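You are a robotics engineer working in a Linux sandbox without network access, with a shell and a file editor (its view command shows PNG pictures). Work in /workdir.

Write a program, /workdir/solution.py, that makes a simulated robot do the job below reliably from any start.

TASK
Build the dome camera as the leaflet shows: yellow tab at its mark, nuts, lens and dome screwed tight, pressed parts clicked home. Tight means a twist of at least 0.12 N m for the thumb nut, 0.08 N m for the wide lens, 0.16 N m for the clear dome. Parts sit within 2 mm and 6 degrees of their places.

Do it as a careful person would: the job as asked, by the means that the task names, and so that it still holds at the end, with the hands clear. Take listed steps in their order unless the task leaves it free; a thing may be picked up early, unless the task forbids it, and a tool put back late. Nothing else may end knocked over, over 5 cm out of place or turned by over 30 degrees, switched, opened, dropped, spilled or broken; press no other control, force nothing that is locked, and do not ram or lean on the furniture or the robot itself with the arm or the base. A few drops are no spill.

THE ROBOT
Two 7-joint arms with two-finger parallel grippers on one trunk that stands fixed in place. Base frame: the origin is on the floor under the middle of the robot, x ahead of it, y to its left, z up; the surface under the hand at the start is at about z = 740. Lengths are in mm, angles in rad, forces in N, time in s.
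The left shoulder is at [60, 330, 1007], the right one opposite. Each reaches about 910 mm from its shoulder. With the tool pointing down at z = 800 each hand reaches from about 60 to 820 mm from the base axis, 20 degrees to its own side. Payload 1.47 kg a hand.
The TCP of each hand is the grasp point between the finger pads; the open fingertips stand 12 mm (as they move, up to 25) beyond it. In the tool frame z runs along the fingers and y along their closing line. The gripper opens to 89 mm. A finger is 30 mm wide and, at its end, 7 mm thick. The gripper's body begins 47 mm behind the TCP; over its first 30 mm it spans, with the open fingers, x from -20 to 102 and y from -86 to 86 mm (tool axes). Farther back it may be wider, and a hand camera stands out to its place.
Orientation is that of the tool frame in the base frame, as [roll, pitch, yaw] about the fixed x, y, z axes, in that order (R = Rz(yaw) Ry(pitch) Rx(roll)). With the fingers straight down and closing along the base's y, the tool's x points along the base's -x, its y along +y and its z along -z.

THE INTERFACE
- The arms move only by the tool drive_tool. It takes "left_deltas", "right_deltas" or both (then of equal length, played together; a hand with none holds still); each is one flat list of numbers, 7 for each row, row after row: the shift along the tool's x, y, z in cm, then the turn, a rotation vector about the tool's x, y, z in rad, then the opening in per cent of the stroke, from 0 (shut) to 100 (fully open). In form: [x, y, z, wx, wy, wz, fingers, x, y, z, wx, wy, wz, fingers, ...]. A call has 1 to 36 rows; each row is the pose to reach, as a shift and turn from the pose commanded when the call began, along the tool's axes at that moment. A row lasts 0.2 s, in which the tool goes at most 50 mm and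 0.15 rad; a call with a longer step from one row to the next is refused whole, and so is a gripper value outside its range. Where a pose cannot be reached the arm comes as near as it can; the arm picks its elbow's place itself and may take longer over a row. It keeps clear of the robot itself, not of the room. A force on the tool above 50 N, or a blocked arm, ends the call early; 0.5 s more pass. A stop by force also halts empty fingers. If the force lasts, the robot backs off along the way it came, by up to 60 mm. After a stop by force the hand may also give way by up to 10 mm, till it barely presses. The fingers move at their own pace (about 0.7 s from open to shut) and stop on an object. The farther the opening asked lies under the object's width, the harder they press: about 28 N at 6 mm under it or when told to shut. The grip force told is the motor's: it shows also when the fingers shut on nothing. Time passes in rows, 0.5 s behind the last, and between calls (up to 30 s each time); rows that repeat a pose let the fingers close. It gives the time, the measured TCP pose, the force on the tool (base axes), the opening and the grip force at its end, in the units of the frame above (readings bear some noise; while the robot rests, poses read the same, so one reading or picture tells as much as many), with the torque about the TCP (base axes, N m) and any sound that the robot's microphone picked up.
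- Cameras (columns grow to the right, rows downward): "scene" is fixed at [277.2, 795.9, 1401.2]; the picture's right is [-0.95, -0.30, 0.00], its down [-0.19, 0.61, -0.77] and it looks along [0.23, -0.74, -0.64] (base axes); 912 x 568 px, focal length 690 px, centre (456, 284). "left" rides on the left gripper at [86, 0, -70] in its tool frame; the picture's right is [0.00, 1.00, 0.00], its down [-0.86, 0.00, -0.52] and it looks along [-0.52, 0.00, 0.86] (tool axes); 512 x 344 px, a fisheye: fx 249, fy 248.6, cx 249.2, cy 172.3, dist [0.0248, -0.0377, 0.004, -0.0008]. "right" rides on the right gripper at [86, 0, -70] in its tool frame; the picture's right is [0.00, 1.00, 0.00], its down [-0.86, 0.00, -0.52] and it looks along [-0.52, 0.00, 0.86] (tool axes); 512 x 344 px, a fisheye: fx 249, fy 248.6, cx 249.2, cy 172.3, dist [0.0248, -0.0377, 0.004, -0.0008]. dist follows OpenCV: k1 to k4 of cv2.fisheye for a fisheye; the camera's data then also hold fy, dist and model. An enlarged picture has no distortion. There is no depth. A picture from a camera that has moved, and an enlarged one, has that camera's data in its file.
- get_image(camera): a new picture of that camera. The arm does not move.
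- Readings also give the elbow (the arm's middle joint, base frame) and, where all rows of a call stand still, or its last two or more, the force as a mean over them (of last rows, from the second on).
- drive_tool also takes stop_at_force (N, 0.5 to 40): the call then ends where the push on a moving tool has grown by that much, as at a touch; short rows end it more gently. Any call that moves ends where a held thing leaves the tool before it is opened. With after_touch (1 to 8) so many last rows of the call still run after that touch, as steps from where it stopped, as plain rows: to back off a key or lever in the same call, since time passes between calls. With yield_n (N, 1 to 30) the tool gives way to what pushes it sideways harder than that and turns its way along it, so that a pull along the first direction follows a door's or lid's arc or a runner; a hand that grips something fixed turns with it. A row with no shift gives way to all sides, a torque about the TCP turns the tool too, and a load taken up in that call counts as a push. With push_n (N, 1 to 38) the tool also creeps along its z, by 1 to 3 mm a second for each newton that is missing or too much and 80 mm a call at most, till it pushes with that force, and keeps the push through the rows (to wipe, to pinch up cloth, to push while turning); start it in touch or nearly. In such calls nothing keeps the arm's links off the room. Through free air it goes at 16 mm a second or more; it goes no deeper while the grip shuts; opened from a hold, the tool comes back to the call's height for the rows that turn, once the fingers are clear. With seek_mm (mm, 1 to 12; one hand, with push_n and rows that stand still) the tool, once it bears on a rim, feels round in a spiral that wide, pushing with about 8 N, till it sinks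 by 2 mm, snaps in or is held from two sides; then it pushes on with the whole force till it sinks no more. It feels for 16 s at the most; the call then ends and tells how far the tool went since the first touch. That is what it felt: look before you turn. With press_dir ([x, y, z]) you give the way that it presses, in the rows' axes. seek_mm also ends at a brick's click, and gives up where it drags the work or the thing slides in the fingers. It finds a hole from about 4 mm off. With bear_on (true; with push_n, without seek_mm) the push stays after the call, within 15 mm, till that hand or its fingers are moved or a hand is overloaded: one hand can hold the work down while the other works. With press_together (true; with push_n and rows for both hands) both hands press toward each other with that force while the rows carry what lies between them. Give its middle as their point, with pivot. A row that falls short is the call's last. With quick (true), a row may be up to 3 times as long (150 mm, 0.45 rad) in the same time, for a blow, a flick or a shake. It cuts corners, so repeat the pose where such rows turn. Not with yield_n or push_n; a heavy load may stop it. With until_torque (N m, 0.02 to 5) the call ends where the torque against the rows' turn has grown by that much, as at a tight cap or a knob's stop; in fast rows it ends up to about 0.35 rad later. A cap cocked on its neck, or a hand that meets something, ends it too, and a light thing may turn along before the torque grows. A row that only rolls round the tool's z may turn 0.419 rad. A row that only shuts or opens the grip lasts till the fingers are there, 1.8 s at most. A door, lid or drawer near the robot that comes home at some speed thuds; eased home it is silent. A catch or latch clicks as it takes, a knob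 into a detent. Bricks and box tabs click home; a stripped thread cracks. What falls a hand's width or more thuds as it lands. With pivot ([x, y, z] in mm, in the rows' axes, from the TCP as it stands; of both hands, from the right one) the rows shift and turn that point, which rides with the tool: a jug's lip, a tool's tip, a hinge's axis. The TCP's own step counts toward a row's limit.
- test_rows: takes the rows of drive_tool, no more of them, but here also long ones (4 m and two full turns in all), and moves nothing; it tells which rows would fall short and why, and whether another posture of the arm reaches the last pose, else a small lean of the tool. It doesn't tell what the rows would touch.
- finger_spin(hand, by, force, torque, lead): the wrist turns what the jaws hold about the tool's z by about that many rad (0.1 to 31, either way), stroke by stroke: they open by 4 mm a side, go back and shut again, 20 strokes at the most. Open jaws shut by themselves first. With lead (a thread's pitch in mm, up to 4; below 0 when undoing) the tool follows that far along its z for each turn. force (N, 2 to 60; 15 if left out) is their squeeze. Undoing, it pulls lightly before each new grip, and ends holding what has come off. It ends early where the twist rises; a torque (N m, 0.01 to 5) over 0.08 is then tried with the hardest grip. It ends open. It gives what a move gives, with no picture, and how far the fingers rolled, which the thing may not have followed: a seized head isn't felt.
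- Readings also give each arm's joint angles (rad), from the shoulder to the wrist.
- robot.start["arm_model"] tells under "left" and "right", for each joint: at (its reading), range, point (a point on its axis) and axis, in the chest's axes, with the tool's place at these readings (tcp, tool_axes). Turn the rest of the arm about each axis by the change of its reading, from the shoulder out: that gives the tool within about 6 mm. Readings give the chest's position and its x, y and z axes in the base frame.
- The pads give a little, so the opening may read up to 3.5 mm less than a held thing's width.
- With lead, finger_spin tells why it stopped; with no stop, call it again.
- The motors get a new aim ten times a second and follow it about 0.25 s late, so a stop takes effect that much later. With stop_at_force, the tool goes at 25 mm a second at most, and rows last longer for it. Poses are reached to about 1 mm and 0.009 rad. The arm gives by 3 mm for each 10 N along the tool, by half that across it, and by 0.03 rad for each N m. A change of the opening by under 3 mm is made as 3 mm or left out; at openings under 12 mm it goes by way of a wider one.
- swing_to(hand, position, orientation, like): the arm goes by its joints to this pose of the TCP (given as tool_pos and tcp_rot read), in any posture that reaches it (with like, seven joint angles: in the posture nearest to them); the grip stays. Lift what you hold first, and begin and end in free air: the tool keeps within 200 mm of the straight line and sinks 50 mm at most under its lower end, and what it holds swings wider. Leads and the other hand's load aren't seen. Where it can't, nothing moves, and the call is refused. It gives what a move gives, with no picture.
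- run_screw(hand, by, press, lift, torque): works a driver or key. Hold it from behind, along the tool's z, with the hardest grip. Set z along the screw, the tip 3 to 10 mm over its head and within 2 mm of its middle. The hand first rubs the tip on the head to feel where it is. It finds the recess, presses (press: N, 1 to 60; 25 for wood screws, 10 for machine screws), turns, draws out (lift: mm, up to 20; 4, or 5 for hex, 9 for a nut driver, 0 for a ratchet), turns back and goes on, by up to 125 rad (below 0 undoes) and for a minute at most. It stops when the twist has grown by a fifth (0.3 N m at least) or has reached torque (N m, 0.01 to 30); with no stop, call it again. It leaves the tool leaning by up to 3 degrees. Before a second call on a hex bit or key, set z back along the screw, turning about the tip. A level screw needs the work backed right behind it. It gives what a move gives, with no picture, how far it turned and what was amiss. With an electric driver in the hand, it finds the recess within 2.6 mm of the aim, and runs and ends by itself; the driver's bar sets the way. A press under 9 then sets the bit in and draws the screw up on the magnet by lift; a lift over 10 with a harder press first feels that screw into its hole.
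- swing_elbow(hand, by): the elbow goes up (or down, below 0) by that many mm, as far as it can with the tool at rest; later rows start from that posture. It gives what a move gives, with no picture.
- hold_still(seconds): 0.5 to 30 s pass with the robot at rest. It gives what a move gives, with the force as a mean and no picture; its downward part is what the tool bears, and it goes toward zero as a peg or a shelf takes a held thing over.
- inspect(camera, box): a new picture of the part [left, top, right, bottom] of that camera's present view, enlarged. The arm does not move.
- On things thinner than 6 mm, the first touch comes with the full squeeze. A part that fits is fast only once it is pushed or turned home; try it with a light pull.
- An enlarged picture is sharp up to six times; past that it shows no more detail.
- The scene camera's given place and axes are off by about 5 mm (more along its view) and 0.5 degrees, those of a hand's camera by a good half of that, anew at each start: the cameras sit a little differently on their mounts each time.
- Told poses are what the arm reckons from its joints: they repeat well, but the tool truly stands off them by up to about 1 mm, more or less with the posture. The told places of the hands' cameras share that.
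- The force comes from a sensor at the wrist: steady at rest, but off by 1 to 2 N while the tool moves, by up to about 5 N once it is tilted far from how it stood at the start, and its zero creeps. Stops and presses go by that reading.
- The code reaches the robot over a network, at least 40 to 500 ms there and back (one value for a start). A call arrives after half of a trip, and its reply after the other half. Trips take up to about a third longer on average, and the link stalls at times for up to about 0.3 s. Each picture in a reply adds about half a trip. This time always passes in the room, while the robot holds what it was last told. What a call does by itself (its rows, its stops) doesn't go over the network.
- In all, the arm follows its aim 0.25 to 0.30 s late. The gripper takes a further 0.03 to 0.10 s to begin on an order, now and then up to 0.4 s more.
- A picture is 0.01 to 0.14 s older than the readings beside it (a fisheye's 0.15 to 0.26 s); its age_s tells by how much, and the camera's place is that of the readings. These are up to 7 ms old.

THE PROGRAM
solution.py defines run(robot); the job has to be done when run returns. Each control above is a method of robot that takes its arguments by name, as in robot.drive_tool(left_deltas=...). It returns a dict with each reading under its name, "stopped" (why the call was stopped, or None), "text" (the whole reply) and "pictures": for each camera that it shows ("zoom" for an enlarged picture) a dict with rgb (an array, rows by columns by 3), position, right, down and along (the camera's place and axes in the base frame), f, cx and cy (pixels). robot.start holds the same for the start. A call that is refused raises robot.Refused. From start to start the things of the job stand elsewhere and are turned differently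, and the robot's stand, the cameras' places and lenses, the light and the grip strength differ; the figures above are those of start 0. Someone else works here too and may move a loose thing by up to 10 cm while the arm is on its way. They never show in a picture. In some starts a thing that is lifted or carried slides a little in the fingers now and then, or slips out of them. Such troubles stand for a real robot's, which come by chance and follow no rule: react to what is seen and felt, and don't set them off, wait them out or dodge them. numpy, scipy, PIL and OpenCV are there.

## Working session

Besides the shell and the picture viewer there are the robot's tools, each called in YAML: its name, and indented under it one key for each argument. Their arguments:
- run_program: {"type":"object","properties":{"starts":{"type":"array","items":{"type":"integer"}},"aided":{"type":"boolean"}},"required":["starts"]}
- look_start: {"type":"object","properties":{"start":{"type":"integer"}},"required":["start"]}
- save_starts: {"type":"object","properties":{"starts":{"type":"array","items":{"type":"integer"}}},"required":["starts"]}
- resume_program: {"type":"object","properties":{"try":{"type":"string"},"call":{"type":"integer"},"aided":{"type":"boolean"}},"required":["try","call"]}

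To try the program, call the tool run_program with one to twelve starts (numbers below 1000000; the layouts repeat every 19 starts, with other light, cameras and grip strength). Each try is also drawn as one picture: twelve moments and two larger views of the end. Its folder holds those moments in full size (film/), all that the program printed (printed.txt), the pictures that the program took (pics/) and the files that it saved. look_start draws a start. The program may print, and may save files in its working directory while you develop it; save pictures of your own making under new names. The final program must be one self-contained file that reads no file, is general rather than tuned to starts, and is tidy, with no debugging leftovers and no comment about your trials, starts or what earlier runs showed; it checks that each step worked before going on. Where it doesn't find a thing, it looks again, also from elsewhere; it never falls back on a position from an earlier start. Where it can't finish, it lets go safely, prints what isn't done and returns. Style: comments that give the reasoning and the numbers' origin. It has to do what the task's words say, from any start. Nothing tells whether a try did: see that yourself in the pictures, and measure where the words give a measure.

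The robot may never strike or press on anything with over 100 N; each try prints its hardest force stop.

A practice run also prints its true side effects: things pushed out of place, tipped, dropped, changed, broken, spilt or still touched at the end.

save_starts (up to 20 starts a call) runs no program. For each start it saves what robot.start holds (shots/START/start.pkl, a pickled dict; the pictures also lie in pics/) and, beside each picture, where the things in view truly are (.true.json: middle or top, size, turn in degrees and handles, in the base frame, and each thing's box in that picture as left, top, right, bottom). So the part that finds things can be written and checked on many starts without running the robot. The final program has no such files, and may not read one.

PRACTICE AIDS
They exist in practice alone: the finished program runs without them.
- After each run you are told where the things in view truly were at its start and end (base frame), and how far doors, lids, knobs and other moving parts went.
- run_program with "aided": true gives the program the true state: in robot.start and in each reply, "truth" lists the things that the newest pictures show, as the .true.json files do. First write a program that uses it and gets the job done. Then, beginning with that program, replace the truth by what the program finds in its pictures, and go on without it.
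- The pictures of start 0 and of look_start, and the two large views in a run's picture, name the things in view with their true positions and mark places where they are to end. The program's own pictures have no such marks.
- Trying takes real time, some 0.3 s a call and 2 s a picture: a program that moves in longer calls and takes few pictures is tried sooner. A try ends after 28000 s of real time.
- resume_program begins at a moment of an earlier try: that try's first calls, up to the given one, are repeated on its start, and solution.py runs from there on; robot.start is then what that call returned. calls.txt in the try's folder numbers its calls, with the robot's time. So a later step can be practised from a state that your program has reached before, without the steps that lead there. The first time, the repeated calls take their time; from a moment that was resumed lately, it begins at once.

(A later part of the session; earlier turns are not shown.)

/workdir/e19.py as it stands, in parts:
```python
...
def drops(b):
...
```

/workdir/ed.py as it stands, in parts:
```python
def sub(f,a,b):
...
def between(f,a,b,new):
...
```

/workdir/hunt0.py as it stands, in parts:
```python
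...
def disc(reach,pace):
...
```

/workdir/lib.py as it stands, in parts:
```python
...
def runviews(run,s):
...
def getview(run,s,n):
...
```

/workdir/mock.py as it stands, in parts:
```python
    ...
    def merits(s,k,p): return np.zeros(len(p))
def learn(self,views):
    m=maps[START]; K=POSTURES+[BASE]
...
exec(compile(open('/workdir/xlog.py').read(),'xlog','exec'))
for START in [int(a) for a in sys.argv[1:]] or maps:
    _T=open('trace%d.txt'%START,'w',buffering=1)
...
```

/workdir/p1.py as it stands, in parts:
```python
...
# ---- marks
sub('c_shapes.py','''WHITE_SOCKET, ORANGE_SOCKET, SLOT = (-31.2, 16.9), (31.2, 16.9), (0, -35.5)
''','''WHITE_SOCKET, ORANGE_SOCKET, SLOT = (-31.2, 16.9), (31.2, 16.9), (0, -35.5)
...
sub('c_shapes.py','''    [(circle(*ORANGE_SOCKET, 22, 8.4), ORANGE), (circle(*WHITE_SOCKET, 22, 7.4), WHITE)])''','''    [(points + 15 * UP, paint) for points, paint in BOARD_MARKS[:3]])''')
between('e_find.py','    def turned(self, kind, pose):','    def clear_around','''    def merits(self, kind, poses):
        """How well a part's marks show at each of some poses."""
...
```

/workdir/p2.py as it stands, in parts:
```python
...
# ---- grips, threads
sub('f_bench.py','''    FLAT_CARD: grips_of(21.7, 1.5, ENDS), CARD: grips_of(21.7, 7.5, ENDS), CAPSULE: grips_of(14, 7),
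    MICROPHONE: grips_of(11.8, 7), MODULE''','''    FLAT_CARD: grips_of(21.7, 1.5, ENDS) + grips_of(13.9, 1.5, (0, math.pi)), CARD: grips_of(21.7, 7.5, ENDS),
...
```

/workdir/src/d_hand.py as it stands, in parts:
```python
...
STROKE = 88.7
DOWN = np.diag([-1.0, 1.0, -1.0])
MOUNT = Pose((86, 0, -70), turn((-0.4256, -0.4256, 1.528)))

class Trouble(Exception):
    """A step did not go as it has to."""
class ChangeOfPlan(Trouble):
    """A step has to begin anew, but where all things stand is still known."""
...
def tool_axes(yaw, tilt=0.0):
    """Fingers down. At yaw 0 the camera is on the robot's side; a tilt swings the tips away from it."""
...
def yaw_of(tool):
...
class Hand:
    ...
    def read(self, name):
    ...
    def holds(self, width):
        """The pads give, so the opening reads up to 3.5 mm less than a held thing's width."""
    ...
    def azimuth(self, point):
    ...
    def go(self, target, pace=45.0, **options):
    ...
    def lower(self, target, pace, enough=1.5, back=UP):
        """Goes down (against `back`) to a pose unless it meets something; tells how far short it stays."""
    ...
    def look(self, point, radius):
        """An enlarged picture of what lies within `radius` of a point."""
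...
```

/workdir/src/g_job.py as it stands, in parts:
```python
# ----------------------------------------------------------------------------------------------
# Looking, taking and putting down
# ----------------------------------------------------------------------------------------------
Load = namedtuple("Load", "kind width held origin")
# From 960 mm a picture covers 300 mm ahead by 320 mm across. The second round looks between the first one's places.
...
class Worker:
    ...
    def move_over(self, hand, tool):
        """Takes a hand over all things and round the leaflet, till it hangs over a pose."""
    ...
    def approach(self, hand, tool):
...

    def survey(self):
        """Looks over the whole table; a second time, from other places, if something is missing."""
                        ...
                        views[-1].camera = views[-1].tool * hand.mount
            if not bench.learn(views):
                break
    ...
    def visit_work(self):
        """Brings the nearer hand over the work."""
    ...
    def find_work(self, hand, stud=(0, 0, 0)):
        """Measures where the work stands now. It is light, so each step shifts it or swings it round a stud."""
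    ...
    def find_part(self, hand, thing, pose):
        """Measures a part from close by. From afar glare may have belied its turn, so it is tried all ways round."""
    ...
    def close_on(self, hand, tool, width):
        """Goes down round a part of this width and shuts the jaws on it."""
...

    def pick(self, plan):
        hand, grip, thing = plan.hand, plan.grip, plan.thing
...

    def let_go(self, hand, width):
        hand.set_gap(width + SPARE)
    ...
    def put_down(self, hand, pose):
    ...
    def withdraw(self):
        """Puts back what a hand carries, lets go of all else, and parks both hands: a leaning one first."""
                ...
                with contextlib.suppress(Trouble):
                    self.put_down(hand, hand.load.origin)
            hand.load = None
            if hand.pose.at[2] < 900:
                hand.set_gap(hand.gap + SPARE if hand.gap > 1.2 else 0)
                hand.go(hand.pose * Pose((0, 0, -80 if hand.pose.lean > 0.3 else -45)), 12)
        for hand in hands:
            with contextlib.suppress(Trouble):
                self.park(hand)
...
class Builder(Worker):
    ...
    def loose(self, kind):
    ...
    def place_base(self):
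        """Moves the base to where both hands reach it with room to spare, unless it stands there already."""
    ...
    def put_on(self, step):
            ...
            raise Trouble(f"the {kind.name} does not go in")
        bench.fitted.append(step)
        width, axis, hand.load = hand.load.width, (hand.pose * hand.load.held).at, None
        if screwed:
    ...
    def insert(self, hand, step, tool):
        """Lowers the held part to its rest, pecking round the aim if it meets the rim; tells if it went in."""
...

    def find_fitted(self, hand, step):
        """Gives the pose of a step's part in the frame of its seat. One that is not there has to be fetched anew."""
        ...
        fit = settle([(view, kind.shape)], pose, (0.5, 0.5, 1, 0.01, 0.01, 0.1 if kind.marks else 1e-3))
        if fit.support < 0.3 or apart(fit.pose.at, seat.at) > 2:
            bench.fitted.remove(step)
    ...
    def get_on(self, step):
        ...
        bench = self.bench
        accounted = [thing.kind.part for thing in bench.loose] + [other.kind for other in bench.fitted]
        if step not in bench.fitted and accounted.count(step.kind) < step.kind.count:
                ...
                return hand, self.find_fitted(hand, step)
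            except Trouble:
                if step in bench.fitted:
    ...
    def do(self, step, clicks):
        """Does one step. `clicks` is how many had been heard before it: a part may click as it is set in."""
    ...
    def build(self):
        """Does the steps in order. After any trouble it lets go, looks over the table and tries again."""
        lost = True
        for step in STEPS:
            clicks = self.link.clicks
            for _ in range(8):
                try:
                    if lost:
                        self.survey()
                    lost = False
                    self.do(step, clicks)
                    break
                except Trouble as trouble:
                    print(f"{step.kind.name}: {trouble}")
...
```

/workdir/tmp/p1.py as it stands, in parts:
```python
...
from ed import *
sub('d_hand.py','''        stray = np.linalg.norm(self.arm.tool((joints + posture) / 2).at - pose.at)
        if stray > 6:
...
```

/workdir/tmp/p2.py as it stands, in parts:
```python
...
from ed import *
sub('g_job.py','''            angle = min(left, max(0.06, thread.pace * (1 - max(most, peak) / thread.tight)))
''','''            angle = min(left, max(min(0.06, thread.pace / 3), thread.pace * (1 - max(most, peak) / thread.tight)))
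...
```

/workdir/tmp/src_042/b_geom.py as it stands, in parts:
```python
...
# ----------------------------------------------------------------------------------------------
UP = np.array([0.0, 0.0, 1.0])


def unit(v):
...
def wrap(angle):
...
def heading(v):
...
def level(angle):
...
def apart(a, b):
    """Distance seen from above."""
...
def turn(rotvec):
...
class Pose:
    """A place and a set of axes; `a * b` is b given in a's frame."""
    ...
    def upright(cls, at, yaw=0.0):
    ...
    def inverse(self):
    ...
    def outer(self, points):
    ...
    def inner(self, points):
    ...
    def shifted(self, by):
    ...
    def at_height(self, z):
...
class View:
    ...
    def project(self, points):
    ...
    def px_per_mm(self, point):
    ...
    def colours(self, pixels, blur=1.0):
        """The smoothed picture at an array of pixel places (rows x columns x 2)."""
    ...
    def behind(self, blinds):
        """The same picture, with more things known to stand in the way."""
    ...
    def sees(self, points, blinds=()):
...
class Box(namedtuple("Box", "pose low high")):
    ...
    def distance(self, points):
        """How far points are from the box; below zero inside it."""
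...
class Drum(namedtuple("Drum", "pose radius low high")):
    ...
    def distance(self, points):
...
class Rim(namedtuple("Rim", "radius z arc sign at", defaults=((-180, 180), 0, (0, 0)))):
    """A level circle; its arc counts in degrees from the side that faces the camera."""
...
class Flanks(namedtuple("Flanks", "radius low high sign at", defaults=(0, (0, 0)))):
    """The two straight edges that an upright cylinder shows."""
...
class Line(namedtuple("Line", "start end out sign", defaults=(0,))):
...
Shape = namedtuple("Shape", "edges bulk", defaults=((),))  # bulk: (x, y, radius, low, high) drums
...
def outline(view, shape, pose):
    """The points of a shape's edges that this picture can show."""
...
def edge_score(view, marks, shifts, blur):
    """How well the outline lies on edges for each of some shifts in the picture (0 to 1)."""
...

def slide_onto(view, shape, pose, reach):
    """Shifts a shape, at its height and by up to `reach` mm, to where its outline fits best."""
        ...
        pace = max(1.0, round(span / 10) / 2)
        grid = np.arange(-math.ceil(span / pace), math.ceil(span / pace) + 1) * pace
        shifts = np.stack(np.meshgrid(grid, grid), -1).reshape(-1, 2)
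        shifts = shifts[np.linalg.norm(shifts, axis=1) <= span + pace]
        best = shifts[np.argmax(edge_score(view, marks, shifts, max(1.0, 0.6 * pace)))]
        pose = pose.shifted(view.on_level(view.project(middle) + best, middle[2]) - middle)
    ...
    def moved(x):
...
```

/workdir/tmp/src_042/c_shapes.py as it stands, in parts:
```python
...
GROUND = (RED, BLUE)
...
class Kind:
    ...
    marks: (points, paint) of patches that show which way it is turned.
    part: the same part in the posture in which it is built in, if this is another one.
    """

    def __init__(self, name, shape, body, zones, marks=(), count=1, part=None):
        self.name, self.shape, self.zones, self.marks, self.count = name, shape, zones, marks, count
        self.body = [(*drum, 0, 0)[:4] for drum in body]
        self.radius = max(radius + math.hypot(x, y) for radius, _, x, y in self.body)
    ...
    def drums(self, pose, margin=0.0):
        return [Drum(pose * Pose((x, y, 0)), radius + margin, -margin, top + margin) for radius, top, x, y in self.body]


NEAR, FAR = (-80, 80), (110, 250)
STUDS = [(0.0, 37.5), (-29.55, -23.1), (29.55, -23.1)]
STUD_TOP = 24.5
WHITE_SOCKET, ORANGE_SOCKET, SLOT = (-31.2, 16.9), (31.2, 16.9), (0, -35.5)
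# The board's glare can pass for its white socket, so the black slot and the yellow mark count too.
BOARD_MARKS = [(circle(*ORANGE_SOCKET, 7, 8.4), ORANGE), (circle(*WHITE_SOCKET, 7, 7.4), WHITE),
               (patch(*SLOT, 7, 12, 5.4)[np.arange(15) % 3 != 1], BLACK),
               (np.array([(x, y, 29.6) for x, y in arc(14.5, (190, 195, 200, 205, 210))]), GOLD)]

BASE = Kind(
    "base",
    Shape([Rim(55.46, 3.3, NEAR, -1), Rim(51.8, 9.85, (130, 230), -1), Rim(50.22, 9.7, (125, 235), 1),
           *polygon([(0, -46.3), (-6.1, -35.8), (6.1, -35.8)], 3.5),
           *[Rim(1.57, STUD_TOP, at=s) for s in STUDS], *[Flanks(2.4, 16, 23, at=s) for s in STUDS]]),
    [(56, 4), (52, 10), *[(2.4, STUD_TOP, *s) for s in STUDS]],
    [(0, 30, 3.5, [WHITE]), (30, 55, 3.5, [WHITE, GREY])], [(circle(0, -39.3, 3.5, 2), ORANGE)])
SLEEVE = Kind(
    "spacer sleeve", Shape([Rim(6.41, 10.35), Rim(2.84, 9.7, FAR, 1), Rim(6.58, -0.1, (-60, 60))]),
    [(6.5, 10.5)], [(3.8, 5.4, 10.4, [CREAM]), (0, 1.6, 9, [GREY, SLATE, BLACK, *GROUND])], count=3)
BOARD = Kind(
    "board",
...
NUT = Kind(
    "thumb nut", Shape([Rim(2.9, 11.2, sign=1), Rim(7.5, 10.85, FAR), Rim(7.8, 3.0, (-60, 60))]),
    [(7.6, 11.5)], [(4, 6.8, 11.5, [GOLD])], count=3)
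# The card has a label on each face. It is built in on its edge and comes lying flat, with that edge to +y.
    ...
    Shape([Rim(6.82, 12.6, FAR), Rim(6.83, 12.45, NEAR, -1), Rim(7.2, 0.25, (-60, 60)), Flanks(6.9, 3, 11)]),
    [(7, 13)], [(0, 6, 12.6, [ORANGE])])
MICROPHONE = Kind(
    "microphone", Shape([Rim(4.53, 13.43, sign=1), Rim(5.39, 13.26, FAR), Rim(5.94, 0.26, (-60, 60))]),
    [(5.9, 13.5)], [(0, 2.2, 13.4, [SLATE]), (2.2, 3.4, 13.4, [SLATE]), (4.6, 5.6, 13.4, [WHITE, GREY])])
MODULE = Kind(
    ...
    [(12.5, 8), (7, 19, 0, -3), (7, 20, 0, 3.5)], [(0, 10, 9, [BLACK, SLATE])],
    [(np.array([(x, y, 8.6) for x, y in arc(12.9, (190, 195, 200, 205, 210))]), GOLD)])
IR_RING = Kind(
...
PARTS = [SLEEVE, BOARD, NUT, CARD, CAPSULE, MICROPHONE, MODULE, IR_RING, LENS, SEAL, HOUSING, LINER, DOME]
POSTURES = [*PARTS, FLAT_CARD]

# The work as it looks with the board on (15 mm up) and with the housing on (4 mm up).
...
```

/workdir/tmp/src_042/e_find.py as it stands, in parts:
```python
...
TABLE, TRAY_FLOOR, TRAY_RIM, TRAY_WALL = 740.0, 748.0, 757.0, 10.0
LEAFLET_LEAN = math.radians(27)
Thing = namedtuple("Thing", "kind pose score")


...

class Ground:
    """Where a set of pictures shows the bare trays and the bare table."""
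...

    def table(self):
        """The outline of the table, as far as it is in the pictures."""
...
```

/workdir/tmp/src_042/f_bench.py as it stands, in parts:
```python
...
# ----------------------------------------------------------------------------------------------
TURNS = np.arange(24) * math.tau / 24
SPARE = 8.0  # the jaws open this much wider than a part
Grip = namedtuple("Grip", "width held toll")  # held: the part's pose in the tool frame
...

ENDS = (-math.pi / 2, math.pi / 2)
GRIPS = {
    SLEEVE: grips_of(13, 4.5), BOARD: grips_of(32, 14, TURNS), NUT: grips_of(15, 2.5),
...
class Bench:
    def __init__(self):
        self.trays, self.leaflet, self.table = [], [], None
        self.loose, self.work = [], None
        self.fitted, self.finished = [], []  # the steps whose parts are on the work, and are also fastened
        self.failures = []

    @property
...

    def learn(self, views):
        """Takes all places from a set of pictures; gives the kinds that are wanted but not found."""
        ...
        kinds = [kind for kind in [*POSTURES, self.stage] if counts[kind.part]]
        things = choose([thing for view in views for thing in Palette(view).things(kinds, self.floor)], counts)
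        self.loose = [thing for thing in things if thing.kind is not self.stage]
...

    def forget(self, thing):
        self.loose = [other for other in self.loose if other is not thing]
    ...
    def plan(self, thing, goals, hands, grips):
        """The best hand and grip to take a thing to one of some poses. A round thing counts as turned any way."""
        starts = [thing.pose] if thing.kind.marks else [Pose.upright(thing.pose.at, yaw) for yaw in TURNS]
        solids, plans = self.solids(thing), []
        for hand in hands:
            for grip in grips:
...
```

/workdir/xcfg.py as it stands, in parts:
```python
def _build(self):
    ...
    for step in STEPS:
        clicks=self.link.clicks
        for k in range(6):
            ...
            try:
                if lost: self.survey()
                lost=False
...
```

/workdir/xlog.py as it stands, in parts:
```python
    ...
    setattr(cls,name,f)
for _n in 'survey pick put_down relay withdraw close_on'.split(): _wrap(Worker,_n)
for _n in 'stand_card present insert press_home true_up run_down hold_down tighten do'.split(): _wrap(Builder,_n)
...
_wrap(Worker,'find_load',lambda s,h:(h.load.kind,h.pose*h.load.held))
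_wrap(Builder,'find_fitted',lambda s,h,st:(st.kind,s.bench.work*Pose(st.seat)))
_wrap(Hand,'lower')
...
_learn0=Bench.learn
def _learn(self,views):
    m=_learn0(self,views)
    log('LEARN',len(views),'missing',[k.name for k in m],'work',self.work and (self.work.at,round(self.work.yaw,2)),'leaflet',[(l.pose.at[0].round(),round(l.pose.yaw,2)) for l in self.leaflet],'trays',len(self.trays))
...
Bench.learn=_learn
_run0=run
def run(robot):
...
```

```bash
cd /workdir; cat > tmp/p3.py <<'EOF'
import sys; sys.path.insert(0,'.')
from ed import *
# shapes
sub('c_shapes.py','''    part: the same part in the posture in which it is built in, if this is another one.
    """

    def __init__(self, name, shape, body, zones, marks=(), count=1, part=None):
        self.name, self.shape, self.zones, self.marks, self.count = name, shape, zones, marks, count
''','''    sides: (radius, low, high) of the cylinders of a part that can topple, the widest first.
    part: the same part in the posture in which it is built in, if this is another one.
    """

    def __init__(self, name, shape, body, zones, marks=(), sides=(), count=1, part=None):
        self.name, self.shape, self.zones, self.marks, self.sides, self.count = name, shape, zones, marks, sides, count
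''')
sub('c_shapes.py','''for radius, top, x, y in self.body]


NEAR''','''for radius, top, x, y in self.body]

    def middle(self, pose):
        return pose.outer(self.height / 2 * UP)

    def resting(self, point, yaw, lean):
        """The pose in which the part rests on a point's level, its middle over that point, leaning toward `yaw`."""
        axes = turn(yaw * UP) @ turn((0, lean, 0))
        rise = self.radius * math.sin(lean) + self.height / 2 * math.cos(lean)
        return Pose(point + rise * UP - self.height / 2 * axes[:, 2], axes)

    @property
    def round_shape(self):
        """The edges that stay as they are when the part turns about its axis."""
        edges = [edge for radius, low, high in self.sides for edge in
                 (Rim(radius - 0.2, low + 0.1), Rim(radius - 0.2, high - 0.1), Flanks(radius, low + 1, high - 1))]
        if edges:
            return Shape(edges, [(0, 0, *side) for side in self.sides])
        return self.shape._replace(edges=[e for e in self.shape.edges if not isinstance(e, Line) and not any(e.at)])


NEAR''')
sub('c_shapes.py','''(0, 1.6, 9, [GREY, SLATE, BLACK, *GROUND])], count=3)''','''(0, 1.6, 9, [GREY, SLATE, BLACK, *GROUND])],
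    sides=[(6.5, 0, 10.4)], count=3)''')
sub('c_shapes.py','''[(4, 6.8, 11.5, [GOLD])], count=3)''','''[(4, 6.8, 11.5, [GOLD])], sides=[(7.5, 3.3, 11.3), (4.9, 0, 3.3)], count=3)''')
sub('c_shapes.py','''[(0, 6, 12.6, [ORANGE])])''','''[(0, 6, 12.6, [ORANGE])], sides=[(7, 0, 12.8)])''')
sub('c_shapes.py','''(4.6, 5.6, 13.4, [WHITE, GREY])])''','''(4.6, 5.6, 13.4, [WHITE, GREY])],
    sides=[(5.9, 0, 13.4)])''')
sub('c_shapes.py','''arc(12.9, (190, 195, 200, 205, 210))]), GOLD)])''','''arc(12.9, (190, 195, 200, 205, 210))]), GOLD)], sides=[(12.5, 0, 8)])''')
sub('c_shapes.py','''POSTURES = [*PARTS, FLAT_CARD]
''','')
# geometry
sub('b_geom.py','''def slide_onto(view, shape, pose, reach):''','''def disc(radius, pace):
    """The points of a square grid that lie on a disc."""
    grid = np.arange(-math.ceil(radius / pace), math.ceil(radius / pace) + 1) * pace
    points = np.stack(np.meshgrid(grid, grid), -1).reshape(-1, 2)
    return points[np.linalg.norm(points, axis=1) <= radius + pace]


def slide_onto(view, shape, pose, reach):''')
between('b_geom.py','        grid = np.arange(-math.ceil(span / pace)','        best = shifts','''        shifts = disc(span, pace)
''')
sub('e_find.py','''LEAFLET_LEAN = math.radians(27)
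''','''LEAFLET_LEAN = math.radians(27)
TURNS = np.arange(24) * math.tau / 24
''')
sub('f_bench.py','''TURNS = np.arange(24) * math.tau / 24
''','')
sub('e_find.py','''class Ground:''','''def ways_to_lie(part):
    """(kind, shape, yaw, lean) of the ways in which a part may have come to rest."""
    if part is CARD:
        return [(kind, kind.shape, yaw, 0.0) for kind in (CARD, FLAT_CARD) for yaw in TURNS]
    leans = (0.35, 0.7, 1.05, math.pi / 2) if part.sides else (0.1, 0.2, 0.35, 0.52, 0.7, 0.87)
    ways = [(0.0, 0.0), *[(yaw, lean) for lean in leans for yaw in TURNS[::1 if lean > 1.5 else 2]]]
    return [(part, part.round_shape, yaw, lean) for yaw, lean in ways]


def shade(views, kind, pose, z):
    """The darkest tone on a part's face at its foot (z = 0) or top, in the picture that looks most squarely at it."""
    view = max(views, key=lambda view: unit(pose.inner(view.eye))[2] * (1 if z else -1))
    points = np.array([circle(0, 0, z, share * kind.radius, 24) for share in (0.2, 0.4, 0.5, 0.6, 0.7)])
    return np.percentile(view.colours(view.project(pose.outer(points))).mean(-1), 5)


def hunt(views, part, spots):
    """Finds a part, however it lies, in pictures from several sides. `spots` holds a row of places for each level.

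    The pictures agree to a millimetre only, which would blur a small part's outline; so each may shift by that much.
    """
    def scores(shape, pose, middle, shifts, blur):
        return np.array([edge_score(view, outline(view, shape, pose), view.project(middle + shifts) - view.project(middle),
                                    max(1, round(blur * view.px_per_mm(middle)))) for view in views])

    near, guesses = np.pad(disc(1.2, 0.4), ((0, 0), (0, 1))), []
    for row in spots:
        for kind, shape, yaw, lean in ways_to_lie(part):
            pose = kind.resting(row.mean(0), yaw, lean)
            shifts = row - row.mean(0)
            pose = pose.shifted(shifts[scores(shape, pose, kind.middle(pose), shifts, 0.9).sum(0).argmax()])
            fine = scores(shape, pose, kind.middle(pose), near, 0.3)
            guesses.append((fine.max(1).mean(), kind, shape, pose.shifted(near[fine.argmax(1)].mean(0)), row[0, 2]))
    found = []
    for _, kind, shape, pose, z in sorted(guesses, key=lambda guess: -guess[0])[:12]:
        pose = settle([(view, shape) for view in views], pose, (3, 3, 3, 0.2, 0.2, 0.2), (1.4, 1, 0.8)).pose
        support = np.mean([settle([(view, shape)], pose, (1, 1, 1, 1e-3, 1e-3, 1e-3)).support for view in views])
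        found.append((support, kind, pose, z))
    support, kind, pose, z = max(found, key=lambda fit: fit[0])
    # A plain cylinder fits either way round, but the top is the darker end.
    if len(kind.sides) == 1 and pose.lean > 1.2 and shade(views, kind, pose, kind.height) > shade(views, kind, pose, 0):
        pose = pose * Pose(kind.sides[0][2] * UP, DOWN)
    point = np.array([*kind.middle(pose)[:2], z])
    if pose.lean < 2 / kind.radius:
        return Thing(kind, Pose.upright((*pose.at[:2], z), pose.yaw), support)
    return Thing(kind, kind.resting(point, heading(pose.axes[:, 2]), pose.lean), support)


class Ground:''')
sub('d_hand.py','''DOWN = np.diag([-1.0, 1.0, -1.0])
''','')
sub('b_geom.py','''UP = np.array([0.0, 0.0, 1.0])
''','''UP = np.array([0.0, 0.0, 1.0])
DOWN = np.diag([-1.0, 1.0, -1.0])  # the axes of a tool that points down, or of a part stood on its head
''')
sub('e_find.py','''    def table(self):''','''    def strays(self, table, solids):
        """The middles of the patches on the table that are neither bare ground nor a known solid."""
        cells = plane((200, 900), (-700, 700), TRAY_FLOOR + 2, 2.0)
        mask = np.any([view.sees(cells) for view in self.views], 0) & ~self.shows(cells, RED) & ~self.shows(cells, BLUE)
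        points = cells[mask]
        mask[mask] = ((np.min([solid.distance(points) for solid in solids], 0) > 7)
                      & [cv2.pointPolygonTest(table, (x, y), True) > 5 for x, y, _ in points])
        return [points.mean(0) for points in self.patches(mask, cells, 50, 4)]

    def table(self):''')
# bench
sub('f_bench.py','''ENDS = (-math.pi / 2, math.pi / 2)
''','''def grips_of_fallen(kind, lean):
    """Grips with upright fingers on a small part that leans or lies. From the first, its foot juts out behind."""
    radius, low, high = kind.sides[0]
    part = Pose(axes=turn((0, lean, 0)))
    ways = [(2 * radius, (low + high) / 2, yaw, offset) for offset in (-11, 0, 11) for yaw in (math.pi, 0)]
    ways += [(kind.height, kind.height / 2, yaw, offset) for offset in (-11, 0, 11) for yaw in ENDS if lean > 1.4]
    dip = min(5.0, radius * math.sin(lean) + (low + high) / 2 * math.cos(lean) - 1.5)
    grips = [grip_at(width, part.outer(z * UP) - dip * UP, yaw, 0, offset) for width, z, yaw, offset in ways]
    return [grip._replace(held=grip.held * part) for grip in grips]


ENDS = (-math.pi / 2, math.pi / 2)
''')
sub('f_bench.py','''        self.trays, self.leaflet, self.table = [], [], None
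''','''        self.ground, self.trays, self.leaflet, self.table = None, [], [], None
''')
sub('f_bench.py','''        self.failures = []
''','''        self.failures, self.drops = [], []  # where a hand has failed to grip, and has lost the part that is due
''')
between('f_bench.py','    def learn(self, views):','        things = choose','''    def wanted(self, kind):
        return kind.count - sum(step.kind is kind for step in self.fitted)

    def learn(self, views, due):
        """Takes all places from a set of pictures; gives the kinds that are wanted but not found."""
        self.ground = ground = Ground(views)
        self.trays, self.leaflet, self.table = ground.trays(), ground.leaflet(), ground.table()
        counts = {kind: self.wanted(kind) for kind in [*PARTS, self.stage]}
        # The card lies flat until it is due.
        kinds = [kind for kind in [*PARTS, FLAT_CARD, self.stage] if counts[kind.part] and (kind is not CARD or due is CARD)]
''')
sub('f_bench.py','''    def forget(self, thing):''','''    def strays(self):
        """Where something lies that the survey has not told for sure."""
        sure = [drum for thing in self.loose if thing.score > 0.5 for drum in thing.kind.drums(thing.pose)]
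        slabs = [slab._replace(low=(-10, -1000, -1000), high=(1000,) * 3) for slab in self.leaflet]
        return self.ground.strays(self.table, [*sure, *slabs, Drum(self.work, self.stage.radius + 5, 0, 50)])

    def resting_places(self, place, reach):
        """The places near a given one on which a part may have come to rest: a row for each level that is there."""
        spots = np.pad(disc(reach, 1.5) + place[:2], ((0, 0), (0, 1)))
        others = [thing.pose.at for thing in self.loose if thing.score > 0.5]
        others += [self.work.outer(step.seat) for step in self.fitted if any(step.seat[:2])]
        spots = np.array([spot for spot in spots if all(apart(spot, other) > 8 for other in others)])
        levels = {self.floor(spot) for spot in spots[::7]}
        if len(spots) and apart(place, self.work.at) < reach + self.stage.radius:
            levels.add(self.work.at[2] + self.stage.zones[0][2])
        return [spots + z * UP for z in levels]

    def forget(self, thing):''')
sub('f_bench.py','''A round thing counts as turned any way."""
        starts = [thing.pose] if thing.kind.marks else [Pose.upright(thing.pose.at, yaw) for yaw in TURNS]
''','''A round thing counts as turned any way."""
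        fixed = thing.kind.marks or thing.pose.lean > 0.01
        starts = [thing.pose] if fixed else [Pose.upright(thing.pose.at, yaw) for yaw in TURNS]
''')
# job
sub('g_job.py','    def survey(self):','    def survey(self, due):')
sub('g_job.py','bench.learn(views)','bench.learn(views, due)')
between('g_job.py','    def pick(self, plan):','    def let_go','''    def grasp(self, plan, pose):
        hand, grip = plan.hand, plan.grip
        self.close_on(hand, pose * grip.held.inverse(), grip.width)
        # The jaws centre the part between them; along their pads it stays where it was seen.
        seen = hand.pose.inner(pose.at)
        hand.load = Load(plan.thing.kind, grip.width, Pose((seen[0], grip.held.at[1], seen[2]), grip.held.axes), pose)
        self.bench.forget(plan.thing)

    def pick(self, plan):
        hand, grip, thing = plan.hand, plan.grip, plan.thing
        tool, hand.opening = plan.start * grip.held.inverse(), grip.width + SPARE
        # The leaning fingers would hide half of the seal, so the hand looks at it before it leans.
        self.approach(hand, Pose(plan.start.at, tool_axes(yaw_of(tool))) if thing.kind is SEAL else tool)
        pose = self.find_work(hand) if thing.kind is self.bench.stage else self.find_part(hand, thing, plan.start)
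        if abs(wrap(pose.yaw - plan.start.yaw)) > 0.45 and thing.kind is not self.bench.stage:
            self.bench.forget(thing)
            self.bench.loose.append(thing._replace(pose=pose))
            raise ChangeOfPlan(f"the {thing.kind.name} is turned another way than it seemed")
        if thing.kind is SEAL:
            self.move_over(hand, pose * grip.held.inverse())
        self.grasp(plan, pose)

''')
sub('g_job.py','''                    self.put_down(hand, hand.load.origin)
            hand.load = None
''','''                    self.put_down(hand, hand.load.origin)
            if hand.load:
                # The hand goes on for about 20 mm after a part has left it.
                place, origin = (hand.pose * hand.load.held).at, hand.load.origin.at
                self.bench.drops.append(place - min(20.0, apart(place, origin)) * level(heading(place - origin)))
            hand.load = None
''')
sub('g_job.py','''

# ----------------------------------------------------------------------------------------------
# The steps of the leaflet''','''
    def examine(self, part, place, reach):
        """Looks at a place from four sides; gives the part if it is within `reach` of there, however it lies."""
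        bench, hand = self.bench, min(self.hands, key=lambda h: apart(h.shoulder, place))
        place, out, spots = np.array([*place[:2], TRAY_FLOOR]), hand.azimuth(place), bench.resting_places(place, reach)
        over = place - max(0.0, apart(hand.shoulder, place) - 680) * level(out) + 80 * UP
        hand.opening, views = STROKE, []
        for wrist in (-2.3, -0.8, 0.8, 2.3) if spots else ():
            with contextlib.suppress(Trouble):
                self.approach(hand, bench.off_leaflet(Pose(over, tool_axes(out + math.pi + wrist))))
                views.append(hand.look(place + part.height / 2 * UP, part.radius + reach + 10))
        thing = hunt(views, part, spots) if len(views) > 1 else None
        return thing if thing and thing.score > 0.5 else None

    def stand_up(self, thing):
        """Takes a part that lies, leans or stands on the work to a free spot; gives that spot."""
        bench, kind, lean = self.bench, thing.kind, thing.pose.lean
        spots = bench.free_spots(thing, self.hands)
        if kind.sides:
            # The hand tips it by up to 60 degrees, from where it falls on its foot. A hemmed-in part is only moved.
            grips, solids = grips_of_fallen(kind, lean), bench.solids()
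            costs = [bench.costs(hand, grips[0], [thing.pose], solids)[0] for hand in self.hands]
            hand = self.hands[np.argmin(costs)]
            if min(costs) < 25:
                goals = [kind.resting(spot, hand.azimuth(spot), max(0.0, lean - 1.05)) for spot in spots[::10]]
                plan = bench.plan(thing, goals, [hand], grips[:1])
            else:
                plan = bench.plan(thing, [kind.resting(spots[0], yaw, lean) for yaw in TURNS], self.hands, grips)
        else:
            # A large part is held as ever, with the hand leaning as it does and the jaws closing across the slope.
            grips = [grip._replace(held=grip.held * Pose.upright((0, 0, 0), yaw))
                     for grip in GRIPS[kind] for yaw in (0, math.pi)]
            plan = bench.plan(thing, [Pose.upright(spots[0], yaw) for yaw in TURNS], self.hands, grips)
        plan.hand.opening = plan.grip.width + SPARE
        self.approach(plan.hand, plan.start * plan.grip.held.inverse())
        self.grasp(plan, plan.start)
        self.put_down(plan.hand, plan.goal)
        bench.drops.append(kind.middle(plan.goal))
        return bench.drops[-1]

    def recover(self, step):
        """Makes sure of a step's loose parts after a mishap: from afar, a fallen one is mistaken or missed."""
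        bench, part = self.bench, step.kind
        seen = sorted((thing for thing in bench.loose if thing.kind.part is part), key=lambda thing: -thing.score)
        strays = sorted(bench.strays(), key=lambda place: apart(place, [bench.work.at, *bench.drops][-1]))
        places = [*[(thing.pose.at, 12) for thing in seen], *[(place, 32) for place in bench.drops[::-1][:2]],
                  *[(place, 12 + 0.5 * part.radius) for place in strays[:4]]]
        found = 0
        for index, (place, reach) in enumerate(places):
            if found == bench.wanted(part):
                break
            if index < len(seen):
                bench.forget(seen[index])
            for _ in range(3):
                thing = self.examine(part, place, reach)
                # One that has fallen into its place is left there.
                if not thing or (thing.pose.lean < 0.2 and apart(thing.pose.at, bench.work.outer(step.seat)) < 3):
                    break
                if thing.pose.lean < 0.01 and thing.pose.at[2] == bench.floor(thing.pose.at):
                    known = index < len(seen) and part in (BOARD, MODULE)
                    bench.loose.append(thing._replace(pose=Pose(thing.pose.at, seen[index].pose.axes)) if known else thing)
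                    found += 1
                    break
                place, reach = self.stand_up(thing), 15


# ----------------------------------------------------------------------------------------------
# The steps of the leaflet''')
sub('g_job.py','''    def find_fitted(self, hand, step):''','''    def find_fitted(self, hand, step, least=0.3):''')
sub('g_job.py','''        if fit.support < 0.3 or apart''','''        if fit.support < least or apart''')
between('g_job.py','        accounted = [thing.kind.part','            except Trouble:','''        # A part that is nowhere on the table may have fallen into its place, but that takes better proof.
        missing = sum(thing.kind.part is step.kind for thing in bench.loose) < bench.wanted(step.kind)
        least = 0.3 if step in bench.fitted else 0.5
        if missing and step not in bench.fitted:
            bench.fitted.append(step)
        if step in bench.fitted:
            hand = self.visit_work()
            try:
                return hand, self.find_fitted(hand, step, least)
''')
between('g_job.py','        lost = True\n','                    self.do(step, clicks)','''        lost = True
        for step in STEPS:
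            clicks, self.bench.drops = self.link.clicks, []
            for attempt in range(8):
                try:
                    if lost:
                        self.survey(step.kind)
                    if lost and attempt and step not in self.bench.fitted:
                        self.recover(step)
                    lost = False
''')
sub('g_job.py','''        bench.fitted.append(step)
        width, axis, hand.load''','''        if not hand.holds(hand.load.width):
            raise Trouble(f"the {kind.name} has left the hand")
        bench.fitted.append(step)
        width, axis, hand.load''')
EOF
python3 tmp/p3.py && ./mk.sh xlog.py && echo ok; grep -n "POSTURES" *.py src/*.py | cut -c1-100
```

```text
ok
mock.py:16:    m=maps[START]; K=POSTURES+[BASE]
t17.py:9:    C=[t for v in V for t in Palette(v).things([*POSTURES,BASE],floor)]
t17.py:19:    CC[s]=[((POSTURES+[BASE]).index(x.kind),x.pose.at,x.pose.axes,x.score) for x in C]; pr
t17.py:20:    R[s]=dict(things=[(POSTURES+[BASE]).index(x.kind) for x in ch],poses=[(x.pose.at,x.pos
```

```bash
cd /workdir; cat > tmp/p4.py <<'EOF'
import sys; sys.path.insert(0,'.')
from ed import *
sub('g_job.py','''                    known = index < len(seen) and part in (BOARD, MODULE)
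                    bench.loose.append(thing._replace(pose=Pose(thing.pose.at, seen[index].pose.axes)) if known else thing)
''','''                    bench.loose.append(thing)
''')
sub('e_find.py','if pose.lean < 2 / kind.radius:','if pose.lean < 2 / kind.radius or part is CARD:')
s=open('xlog.py').read()
s=s.replace("def _learn(self,views):\n    m=_learn0(self,views)","def _learn(self,views,due):\n    m=_learn0(self,views,due)")
s=s.replace("'survey pick put_down relay withdraw close_on'","'survey pick put_down relay withdraw close_on recover stand_up examine grasp'")
s=s.replace("lambda s,h,st:(st.kind","lambda s,h,st,*a:(st.kind")
s=s.replace("_run0=run","""_hunt0=hunt
def hunt(views,part,spots):
    t0=time.process_time(); t=_hunt0(views,part,spots)
    c=[x for x in _S['truth'] if x['name']==_NAME.get(part.name,part.name) and 'centre' in x]; mid=t.kind.middle(t.pose)
    c=min(c,key=lambda x:apart(x['centre'],mid)) if c else None
    log('HUNT',part.name,'flat' if t.kind is FLAT_CARD else '',[v.n for v in views],'levels',[round(r[0,2]) for r in spots],'at',mid,'axis',t.pose.axes[:,2],'lean %.0f sup %.2f'%(math.degrees(t.pose.lean),t.score),c and ('true-fit %s tilt %s'%(c['centre']-mid,c['tilt'])),'cpu %.0f'%(time.process_time()-t0))
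    with open('hunts.pkl','ab') as f: pickle.dump(dict(part=part.name,views=[v.n for v in views],spots=spots,truth=_S['truth']),f)
    return t
_run0=run""")
open('xlog.py','w').write(s)
s=open('xcfg.py').read()
s=s.replace("clicks=self.link.clicks","clicks=self.link.clicks; self.bench.drops=[]").replace("if lost: self.survey()","if lost: self.survey(step.kind)\n                if lost and k and step not in self.bench.fitted: self.recover(step)")
open('xcfg.py','w').write(s)
s=open('mock.py').read()
s=s.replace("def learn(self,views):","def learn(self,views,due):").replace("K=POSTURES+[BASE]","K=[*PARTS,FLAT_CARD,BASE]")
open('mock.py','w').write(s)
EOF
python3 tmp/p4.py
cat > e20.py <<'EOF'
def rim_place(b,kind,rng,side):
    bench=b.bench; best=[]
    for tray in bench.trays:
        for _ in range(300):
            ax=rng.integers(2); sg=rng.choice([-1,1]); p=np.zeros(3); p[1-ax]=rng.uniform(tray.low[1-ax]+40,tray.high[1-ax]-40); p[ax]=sg*(tray.high[ax]-5+side)
            p=tray.pose.outer(p); p[2]=750
            room=min([apart(p,t.pose.at)-t.kind.radius for t in bench.loose]+[apart(p,bench.work.at)-56])-kind.radius
            reach=min(apart(p,h.shoulder) for h in b.hands)
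            best.append((min(room,30)-max(0,reach-560)-max(0,330-reach)-max(0,p[0]-620)+rng.random(),*p))
    return np.array(max(best)[1:])
def drop(b,kind,how,rng):
    bench=b.bench; thing=b.loose(kind)[0]; kind=thing.kind; tilt=0
    free=bench.free_spots(thing,b.hands)
    if how=='free': at=free[rng.integers(40)]; tilt=-1.1; z=at[2]+24
    elif how=='wall': at=rim_place(b,kind,rng,-(5+kind.radius+2)); tilt=-1.1; z=778
    elif how=='rim': at=rim_place(b,kind,rng,rng.choice([-1,1])*(5+0.55*kind.radius)); z=764
    else:
        r=dict(edge=56+0.2*kind.radius,top=30)[how]; a=rng.uniform(0,7)
        if how=='top': a=bench.work.yaw+rng.choice([-1.57,0.9,2.2]) if bench.stage is BASE else bench.work.yaw+rng.choice([-0.1,3.2,1.0])
        at=bench.work.at+r*level(a); z=bench.work.at[2]+(28 if bench.stage is BASE else 40)
    goals=[Pose.upright((*at[:2],z+30),y) for y in TURNS]
    plan=bench.plan(thing,goals,b.hands,[g for g in GRIPS[kind] if g.held.lean<0.1] or GRIPS[kind]); hand=plan.hand
    b.pick(plan); w=hand.load.width
    if tilt:
        yaw=hand.azimuth(at)+math.pi; b.move_over(hand,Pose(at,tool_axes(yaw)))
        axes=tool_axes(yaw,tilt); tool=Pose(np.array([*at[:2],z])-25*axes[:,2],axes); hand.go(tool.shifted(50*UP)); hand.lower(tool,5)
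    else:
        tool=plan.goal.at_height(z)*hand.load.held.inverse(); b.move_over(hand,tool); hand.lower(tool,5)
    b.let_go(hand,w); log('DROP',kind.name,how,at)
    bench.loose.append(Thing(kind,Pose((*at[:2],748)),1))
    return at+(*rng.uniform(-12,12,2),0)
PLANS=[
 (0,[(NUT,'free'),(CAPSULE,'wall'),(IR_RING,'rim'),(BOARD,'rim')]),
 (0,[(MICROPHONE,'free'),(SLEEVE,'top'),(LENS,'rim'),(HOUSING,'rim')]),
 (0,[(CAPSULE,'free'),(MICROPHONE,'wall'),(SEAL,'rim'),(LINER,'edge')]),
 (0,[(MODULE,'free'),(SLEEVE,'wall'),(DOME,'rim'),(CARD,'rim'),(BOARD,'edge')]),
 (4,[(CAPSULE,'top'),(IR_RING,'edge'),(LINER,'rim')]),
 (4,[(MICROPHONE,'top'),(LENS,'edge'),(MODULE,'rim')]),
]
def run(robot):
    b=Builder(robot); s=int(os.getcwd().split('start')[1]); rng=np.random.default_rng(s); n,todo=PLANS[s%6]
    try:
        b.survey(SLEEVE); b.place_base()
        for step in STEPS[:n]: b.do(step,0)
        at={}
        for kind,how in todo:
            try: at[kind]=drop(b,kind,how,rng)
            except Trouble as e: log('TROUBLE drop',e); b.withdraw()
        b.survey(CARD)
        for kind in at:
            b.bench.drops=[at[kind]]
            try: b.recover(next(st for st in STEPS if st.kind is kind))
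            except Trouble as e: log('TROUBLE rec',e); b.withdraw()
            log('RESULT',kind.name,sum(t.kind.part is kind for t in b.bench.loose))
    except Exception as e: log(traceback.format_exc()); print('CRASH',repr(e))
    log('END')
EOF
./mk.sh xlog.py e20.py; python3 mock.py 20 29 2>&1 | cut -c1-300; grep -c . tmp/mock/trace20.txt; tail -3 tmp/mock/trace20.txt | cut -c1-200
```

```text
The dome camera is built.
20 t 1636 calls 764 pics 151 cpu 27 wr 0 Lslee:21 Lslee:21 Rslee:21 Lboar:0 Lboar:0 Lnut:1 Lboar:1 Lnut:13 Lboar:0 Lnut:1 Lcard:1 Lcard:0 Lcard:22 Rcaps:3 Rcaps:9 Lmicr:10 Lmodu:15 Rring:0 Rlens:0 Rseal:89 Rhous:0 Lline:1 Rdome:0
   reach []
The dome camera is built.
29 t 1595 calls 747 pics 150 cpu 31 wr 0 Rslee:21 Lslee:21 Lslee:21 Lboar:0 Lboar:0 Lnut:1 Lboar:1 Lnut:13 Lboar:0 Lnut:1 Rcard:1 Lcard:0 Lcard:22 Lcaps:9 Lmicr:14 Lmodu:13 Rring:0 Rlens:1 Rseal:96 Rhous:0 Rline:1 Rdome:0
   reach []
1397
 914 1632.8   . R 5 [564.04  -5.51 899.64] y1.74 l0.00 w1.97 s0.00 g75.0/0 [0 0 0]   
 915 1636.4   . R 14 [ 380. -380.  980.] y1.80 l0.00 w1.18 s0.00 g75.0/0 [0 0 0]   
 915 1636.4  END real 27 cpu 28
```

```bash
cd /workdir; python3 - <<'EOF'
s=open('mock.py').read()
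s=s.replace("for START in","""exec(compile(open('/workdir/e20.py').read().replace("int(os.getcwd().split('start')[1])",'START'),'e20','exec'))
Bench.strays=lambda s:[]
SEEN={}
def hunt(views,part,spots):
    SEEN[START,part]=SEEN.get((START,part),0)+1; p=spots[0].mean(0)
    if SEEN[START,part]==1 and part is not CARD: return Thing(part,part.resting(p,np.random.uniform(0,7),math.pi/2 if part.sides else 0.35),0.7)
    return Thing(part,Pose.upright(p),0.7)
for START in""")
open('mock2.py','w').write(s)
EOF
python3 mock2.py 20 21 22 29 30 31 2>&1 | cut -c1-300; grep -h "TROUBLE\|RESULT\|Error" tmp/mock/trace{20,21,22,29,30,31}.txt | cut -c1-100 | head -40
cat > t46.py <<'EOF'
from lib import *
from tr import load
import time
for s in (20,22,29,30):
    L=load('042',s); i=max(k for k,l in enumerate(L) if 'SURVEY' in l); n0=int(L[i].split()[0])
    V=[getview('042',s,n) for n in runviews('042',s) if n>n0]; V=[v for v in V if v.tool.at[2]>940]
    b=Bench(); b.learn(V,SLEEVE); t0=time.time(); st=b.strays()
    print(s,len(V),[p[:2].round() for p in st],'%.1fs'%(time.time()-t0),[(t.kind.name[-5:],t.pose.at[:2].round()) for t in b.loose if t.score<=0.5])
EOF
python3 t46.py
```

```text
20 t 505 calls 168 pics 64 cpu 4 wr 0 Rcaps:40 Lmicr:11 Rseal:37 Lline:0
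   reach []
21 t 676 calls 221 pics 85 cpu 21 wr 0 Rmodu:0 Lslee:0 Rdome:0 Lcard:0 Lboar:0
   reach ['306:l157/97', '307:l199/97', '308:l199/97', '309:l167/97', '310:l105/104']
22 t 561 calls 194 pics 79 cpu 13 wr 0 Lslee:21 Lslee:21 Rslee:23 Lboar:0 Lcaps:0 Rring:0 Rline:0
   reach []
29 t 543 calls 192 pics 79 cpu 20 wr 0 Rslee:21 Lslee:21 Lslee:21 Lboar:0 Lmicr:5 Rlens:1 Lmodu:5
   reach []
30 t 584 calls 187 pics 76 cpu 16 wr 0 Lnut:0 Rcaps:413 Lring:0 Lboar:738
   reach ['1142:l152/64', '1143:l198/64', '1144:l198/64', '1145:l150/64', '1146:l114/100', '1147:r656/653', '1149:r656/653', '1150:r653/653', '1151:r653/653', '1152:r642/637', '1172:l691/687', '1173:l689/687', '1174:l689/687', '1175:l691/687', '1176:l646/614']
31 t 577 calls 186 pics 76 cpu 4 wr 0 Lmicr:0 Lslee:0 Rlens:0 Rhous:0
   reach []
 164  339.8  RESULT drying capsule 1
 191  404.0  RESULT microphone 1
 202  433.4    TROUBLE stand_up the right hand does not reach its place
 202  433.4  TROUBLE rec the right hand does not reach its place
 205  441.0  RESULT light seal 0
 232  504.0  RESULT dome liner 1
 408  359.0  RESULT night module 1
 454  471.4  RESULT spacer sleeve 3
 481  537.0  RESULT clear dome 1
 511  610.0  RESULT radio card 1
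 538  675.0  RESULT board 1
 756  421.8  RESULT drying capsule 1
 783  491.2  RESULT infrared ring 1
 811  560.2  RESULT dome liner 1
1030  417.2  RESULT microphone 1
1056  481.2  RESULT wide lens 1
1082  542.8  RESULT night module 1
1263  384.8  RESULT thumb nut 3
1290  449.6  RESULT drying capsule 1
1318  516.8  RESULT infrared ring 1
1345  583.4  RESULT board 1
1506  320.2  RESULT microphone 1
1550  432.4  RESULT spacer sleeve 3
1579  503.6  RESULT wide lens 1
1607  576.0  RESULT housing 1
20 24 [array([476., 188.]), array([485., 134.]), array([495.,   4.]), array([532.,  41.])] 6.4s [('b nut', array([531.,  40.])), ('leeve', array([484., 135.])), ('odule', array([474., 191.])), ('phone', array([658., -77.]))]
22 12 [array([ 471., -155.]), array([482., 185.]), array([483., -92.]), array([481., 130.]), array([487.,  -5.]), array([ 734., -410.])] 2.7s [('b nut', array([ 472., -155.])), ('odule', array([482., 185.])), ('b nut', array([485.,  -4.])), ('leeve', array([482., -94.])), ('phone', array([808.,  41.]))]
29 12 [array([ 384., -692.]), array([428.,  67.]), array([508., 292.]), array([508., 207.]), array([ 550., -699.])] 2.8s [('leeve', array([429.,  67.])), ('b nut', array([508., 202.])), ('b nut', array([506., 288.]))]
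30 12 [array([ 388., -650.]), array([403., 262.]), array([436., 560.]), array([ 556., -676.])] 2.6s [('leeve', array([436., 561.])), ('b nut', array([402., 261.]))]
```

```bash
cd /workdir; cat > tmp/p5.py <<'EOF'
import sys; sys.path.insert(0,'.')
from ed import *
between('f_bench.py','''        """The best hand and grip to take a thing''','        solids, plans','''        """The best hand and grip to take a thing to one of some poses."""
        # A round thing counts as turned any way, as long as the jaws close about level.
        lean = thing.pose.lean
        turns = [0] if thing.kind.marks or (thing.kind.sides and lean > 0.01) else TURNS
        starts = [thing.pose * Pose.upright((0, 0, 0), yaw) for yaw in turns if abs(math.sin(lean) * math.sin(yaw)) < 0.2]
''')
between('g_job.py','''            # A large part is held as ever''','''        plan.hand.opening = plan.grip.width + SPARE
        self.approach(plan.hand''','''            # A large part is held as ever, with the hand leaning as it does.
            plan = bench.plan(thing, [Pose.upright(spots[0], yaw) for yaw in TURNS], self.hands, GRIPS[kind])
''')
EOF
python3 tmp/p5.py; python3 mock2.py 20 21 2>&1 | cut -c1-300; grep -h "TROUBLE\|RESULT\|Error" tmp/mock/trace{20,21}.txt | cut -c1-100 | head -40; ./mk.sh xlog.py e20.py
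```

```text
20 t 536 calls 175 pics 68 cpu 4 wr 0 Rcaps:40 Lmicr:11 Rseal:37 Lline:0
   reach []
21 t 672 calls 219 pics 85 cpu 17 wr 0 Rmodu:0 Lslee:0 Rdome:0 Lcard:0 Lboar:0
   reach ['318:l157/97', '319:l199/97', '320:l199/97', '321:l167/97', '322:l105/104']
 164  342.4  RESULT drying capsule 1
 190  405.4  RESULT microphone 1
 216  470.6  RESULT light seal 1
 243  535.8  RESULT dome liner 1
 420  360.2  RESULT night module 1
 465  470.8  RESULT spacer sleeve 3
 491  533.0  RESULT clear dome 1
 521  605.8  RESULT radio card 1
 547  671.0  RESULT board 1
```

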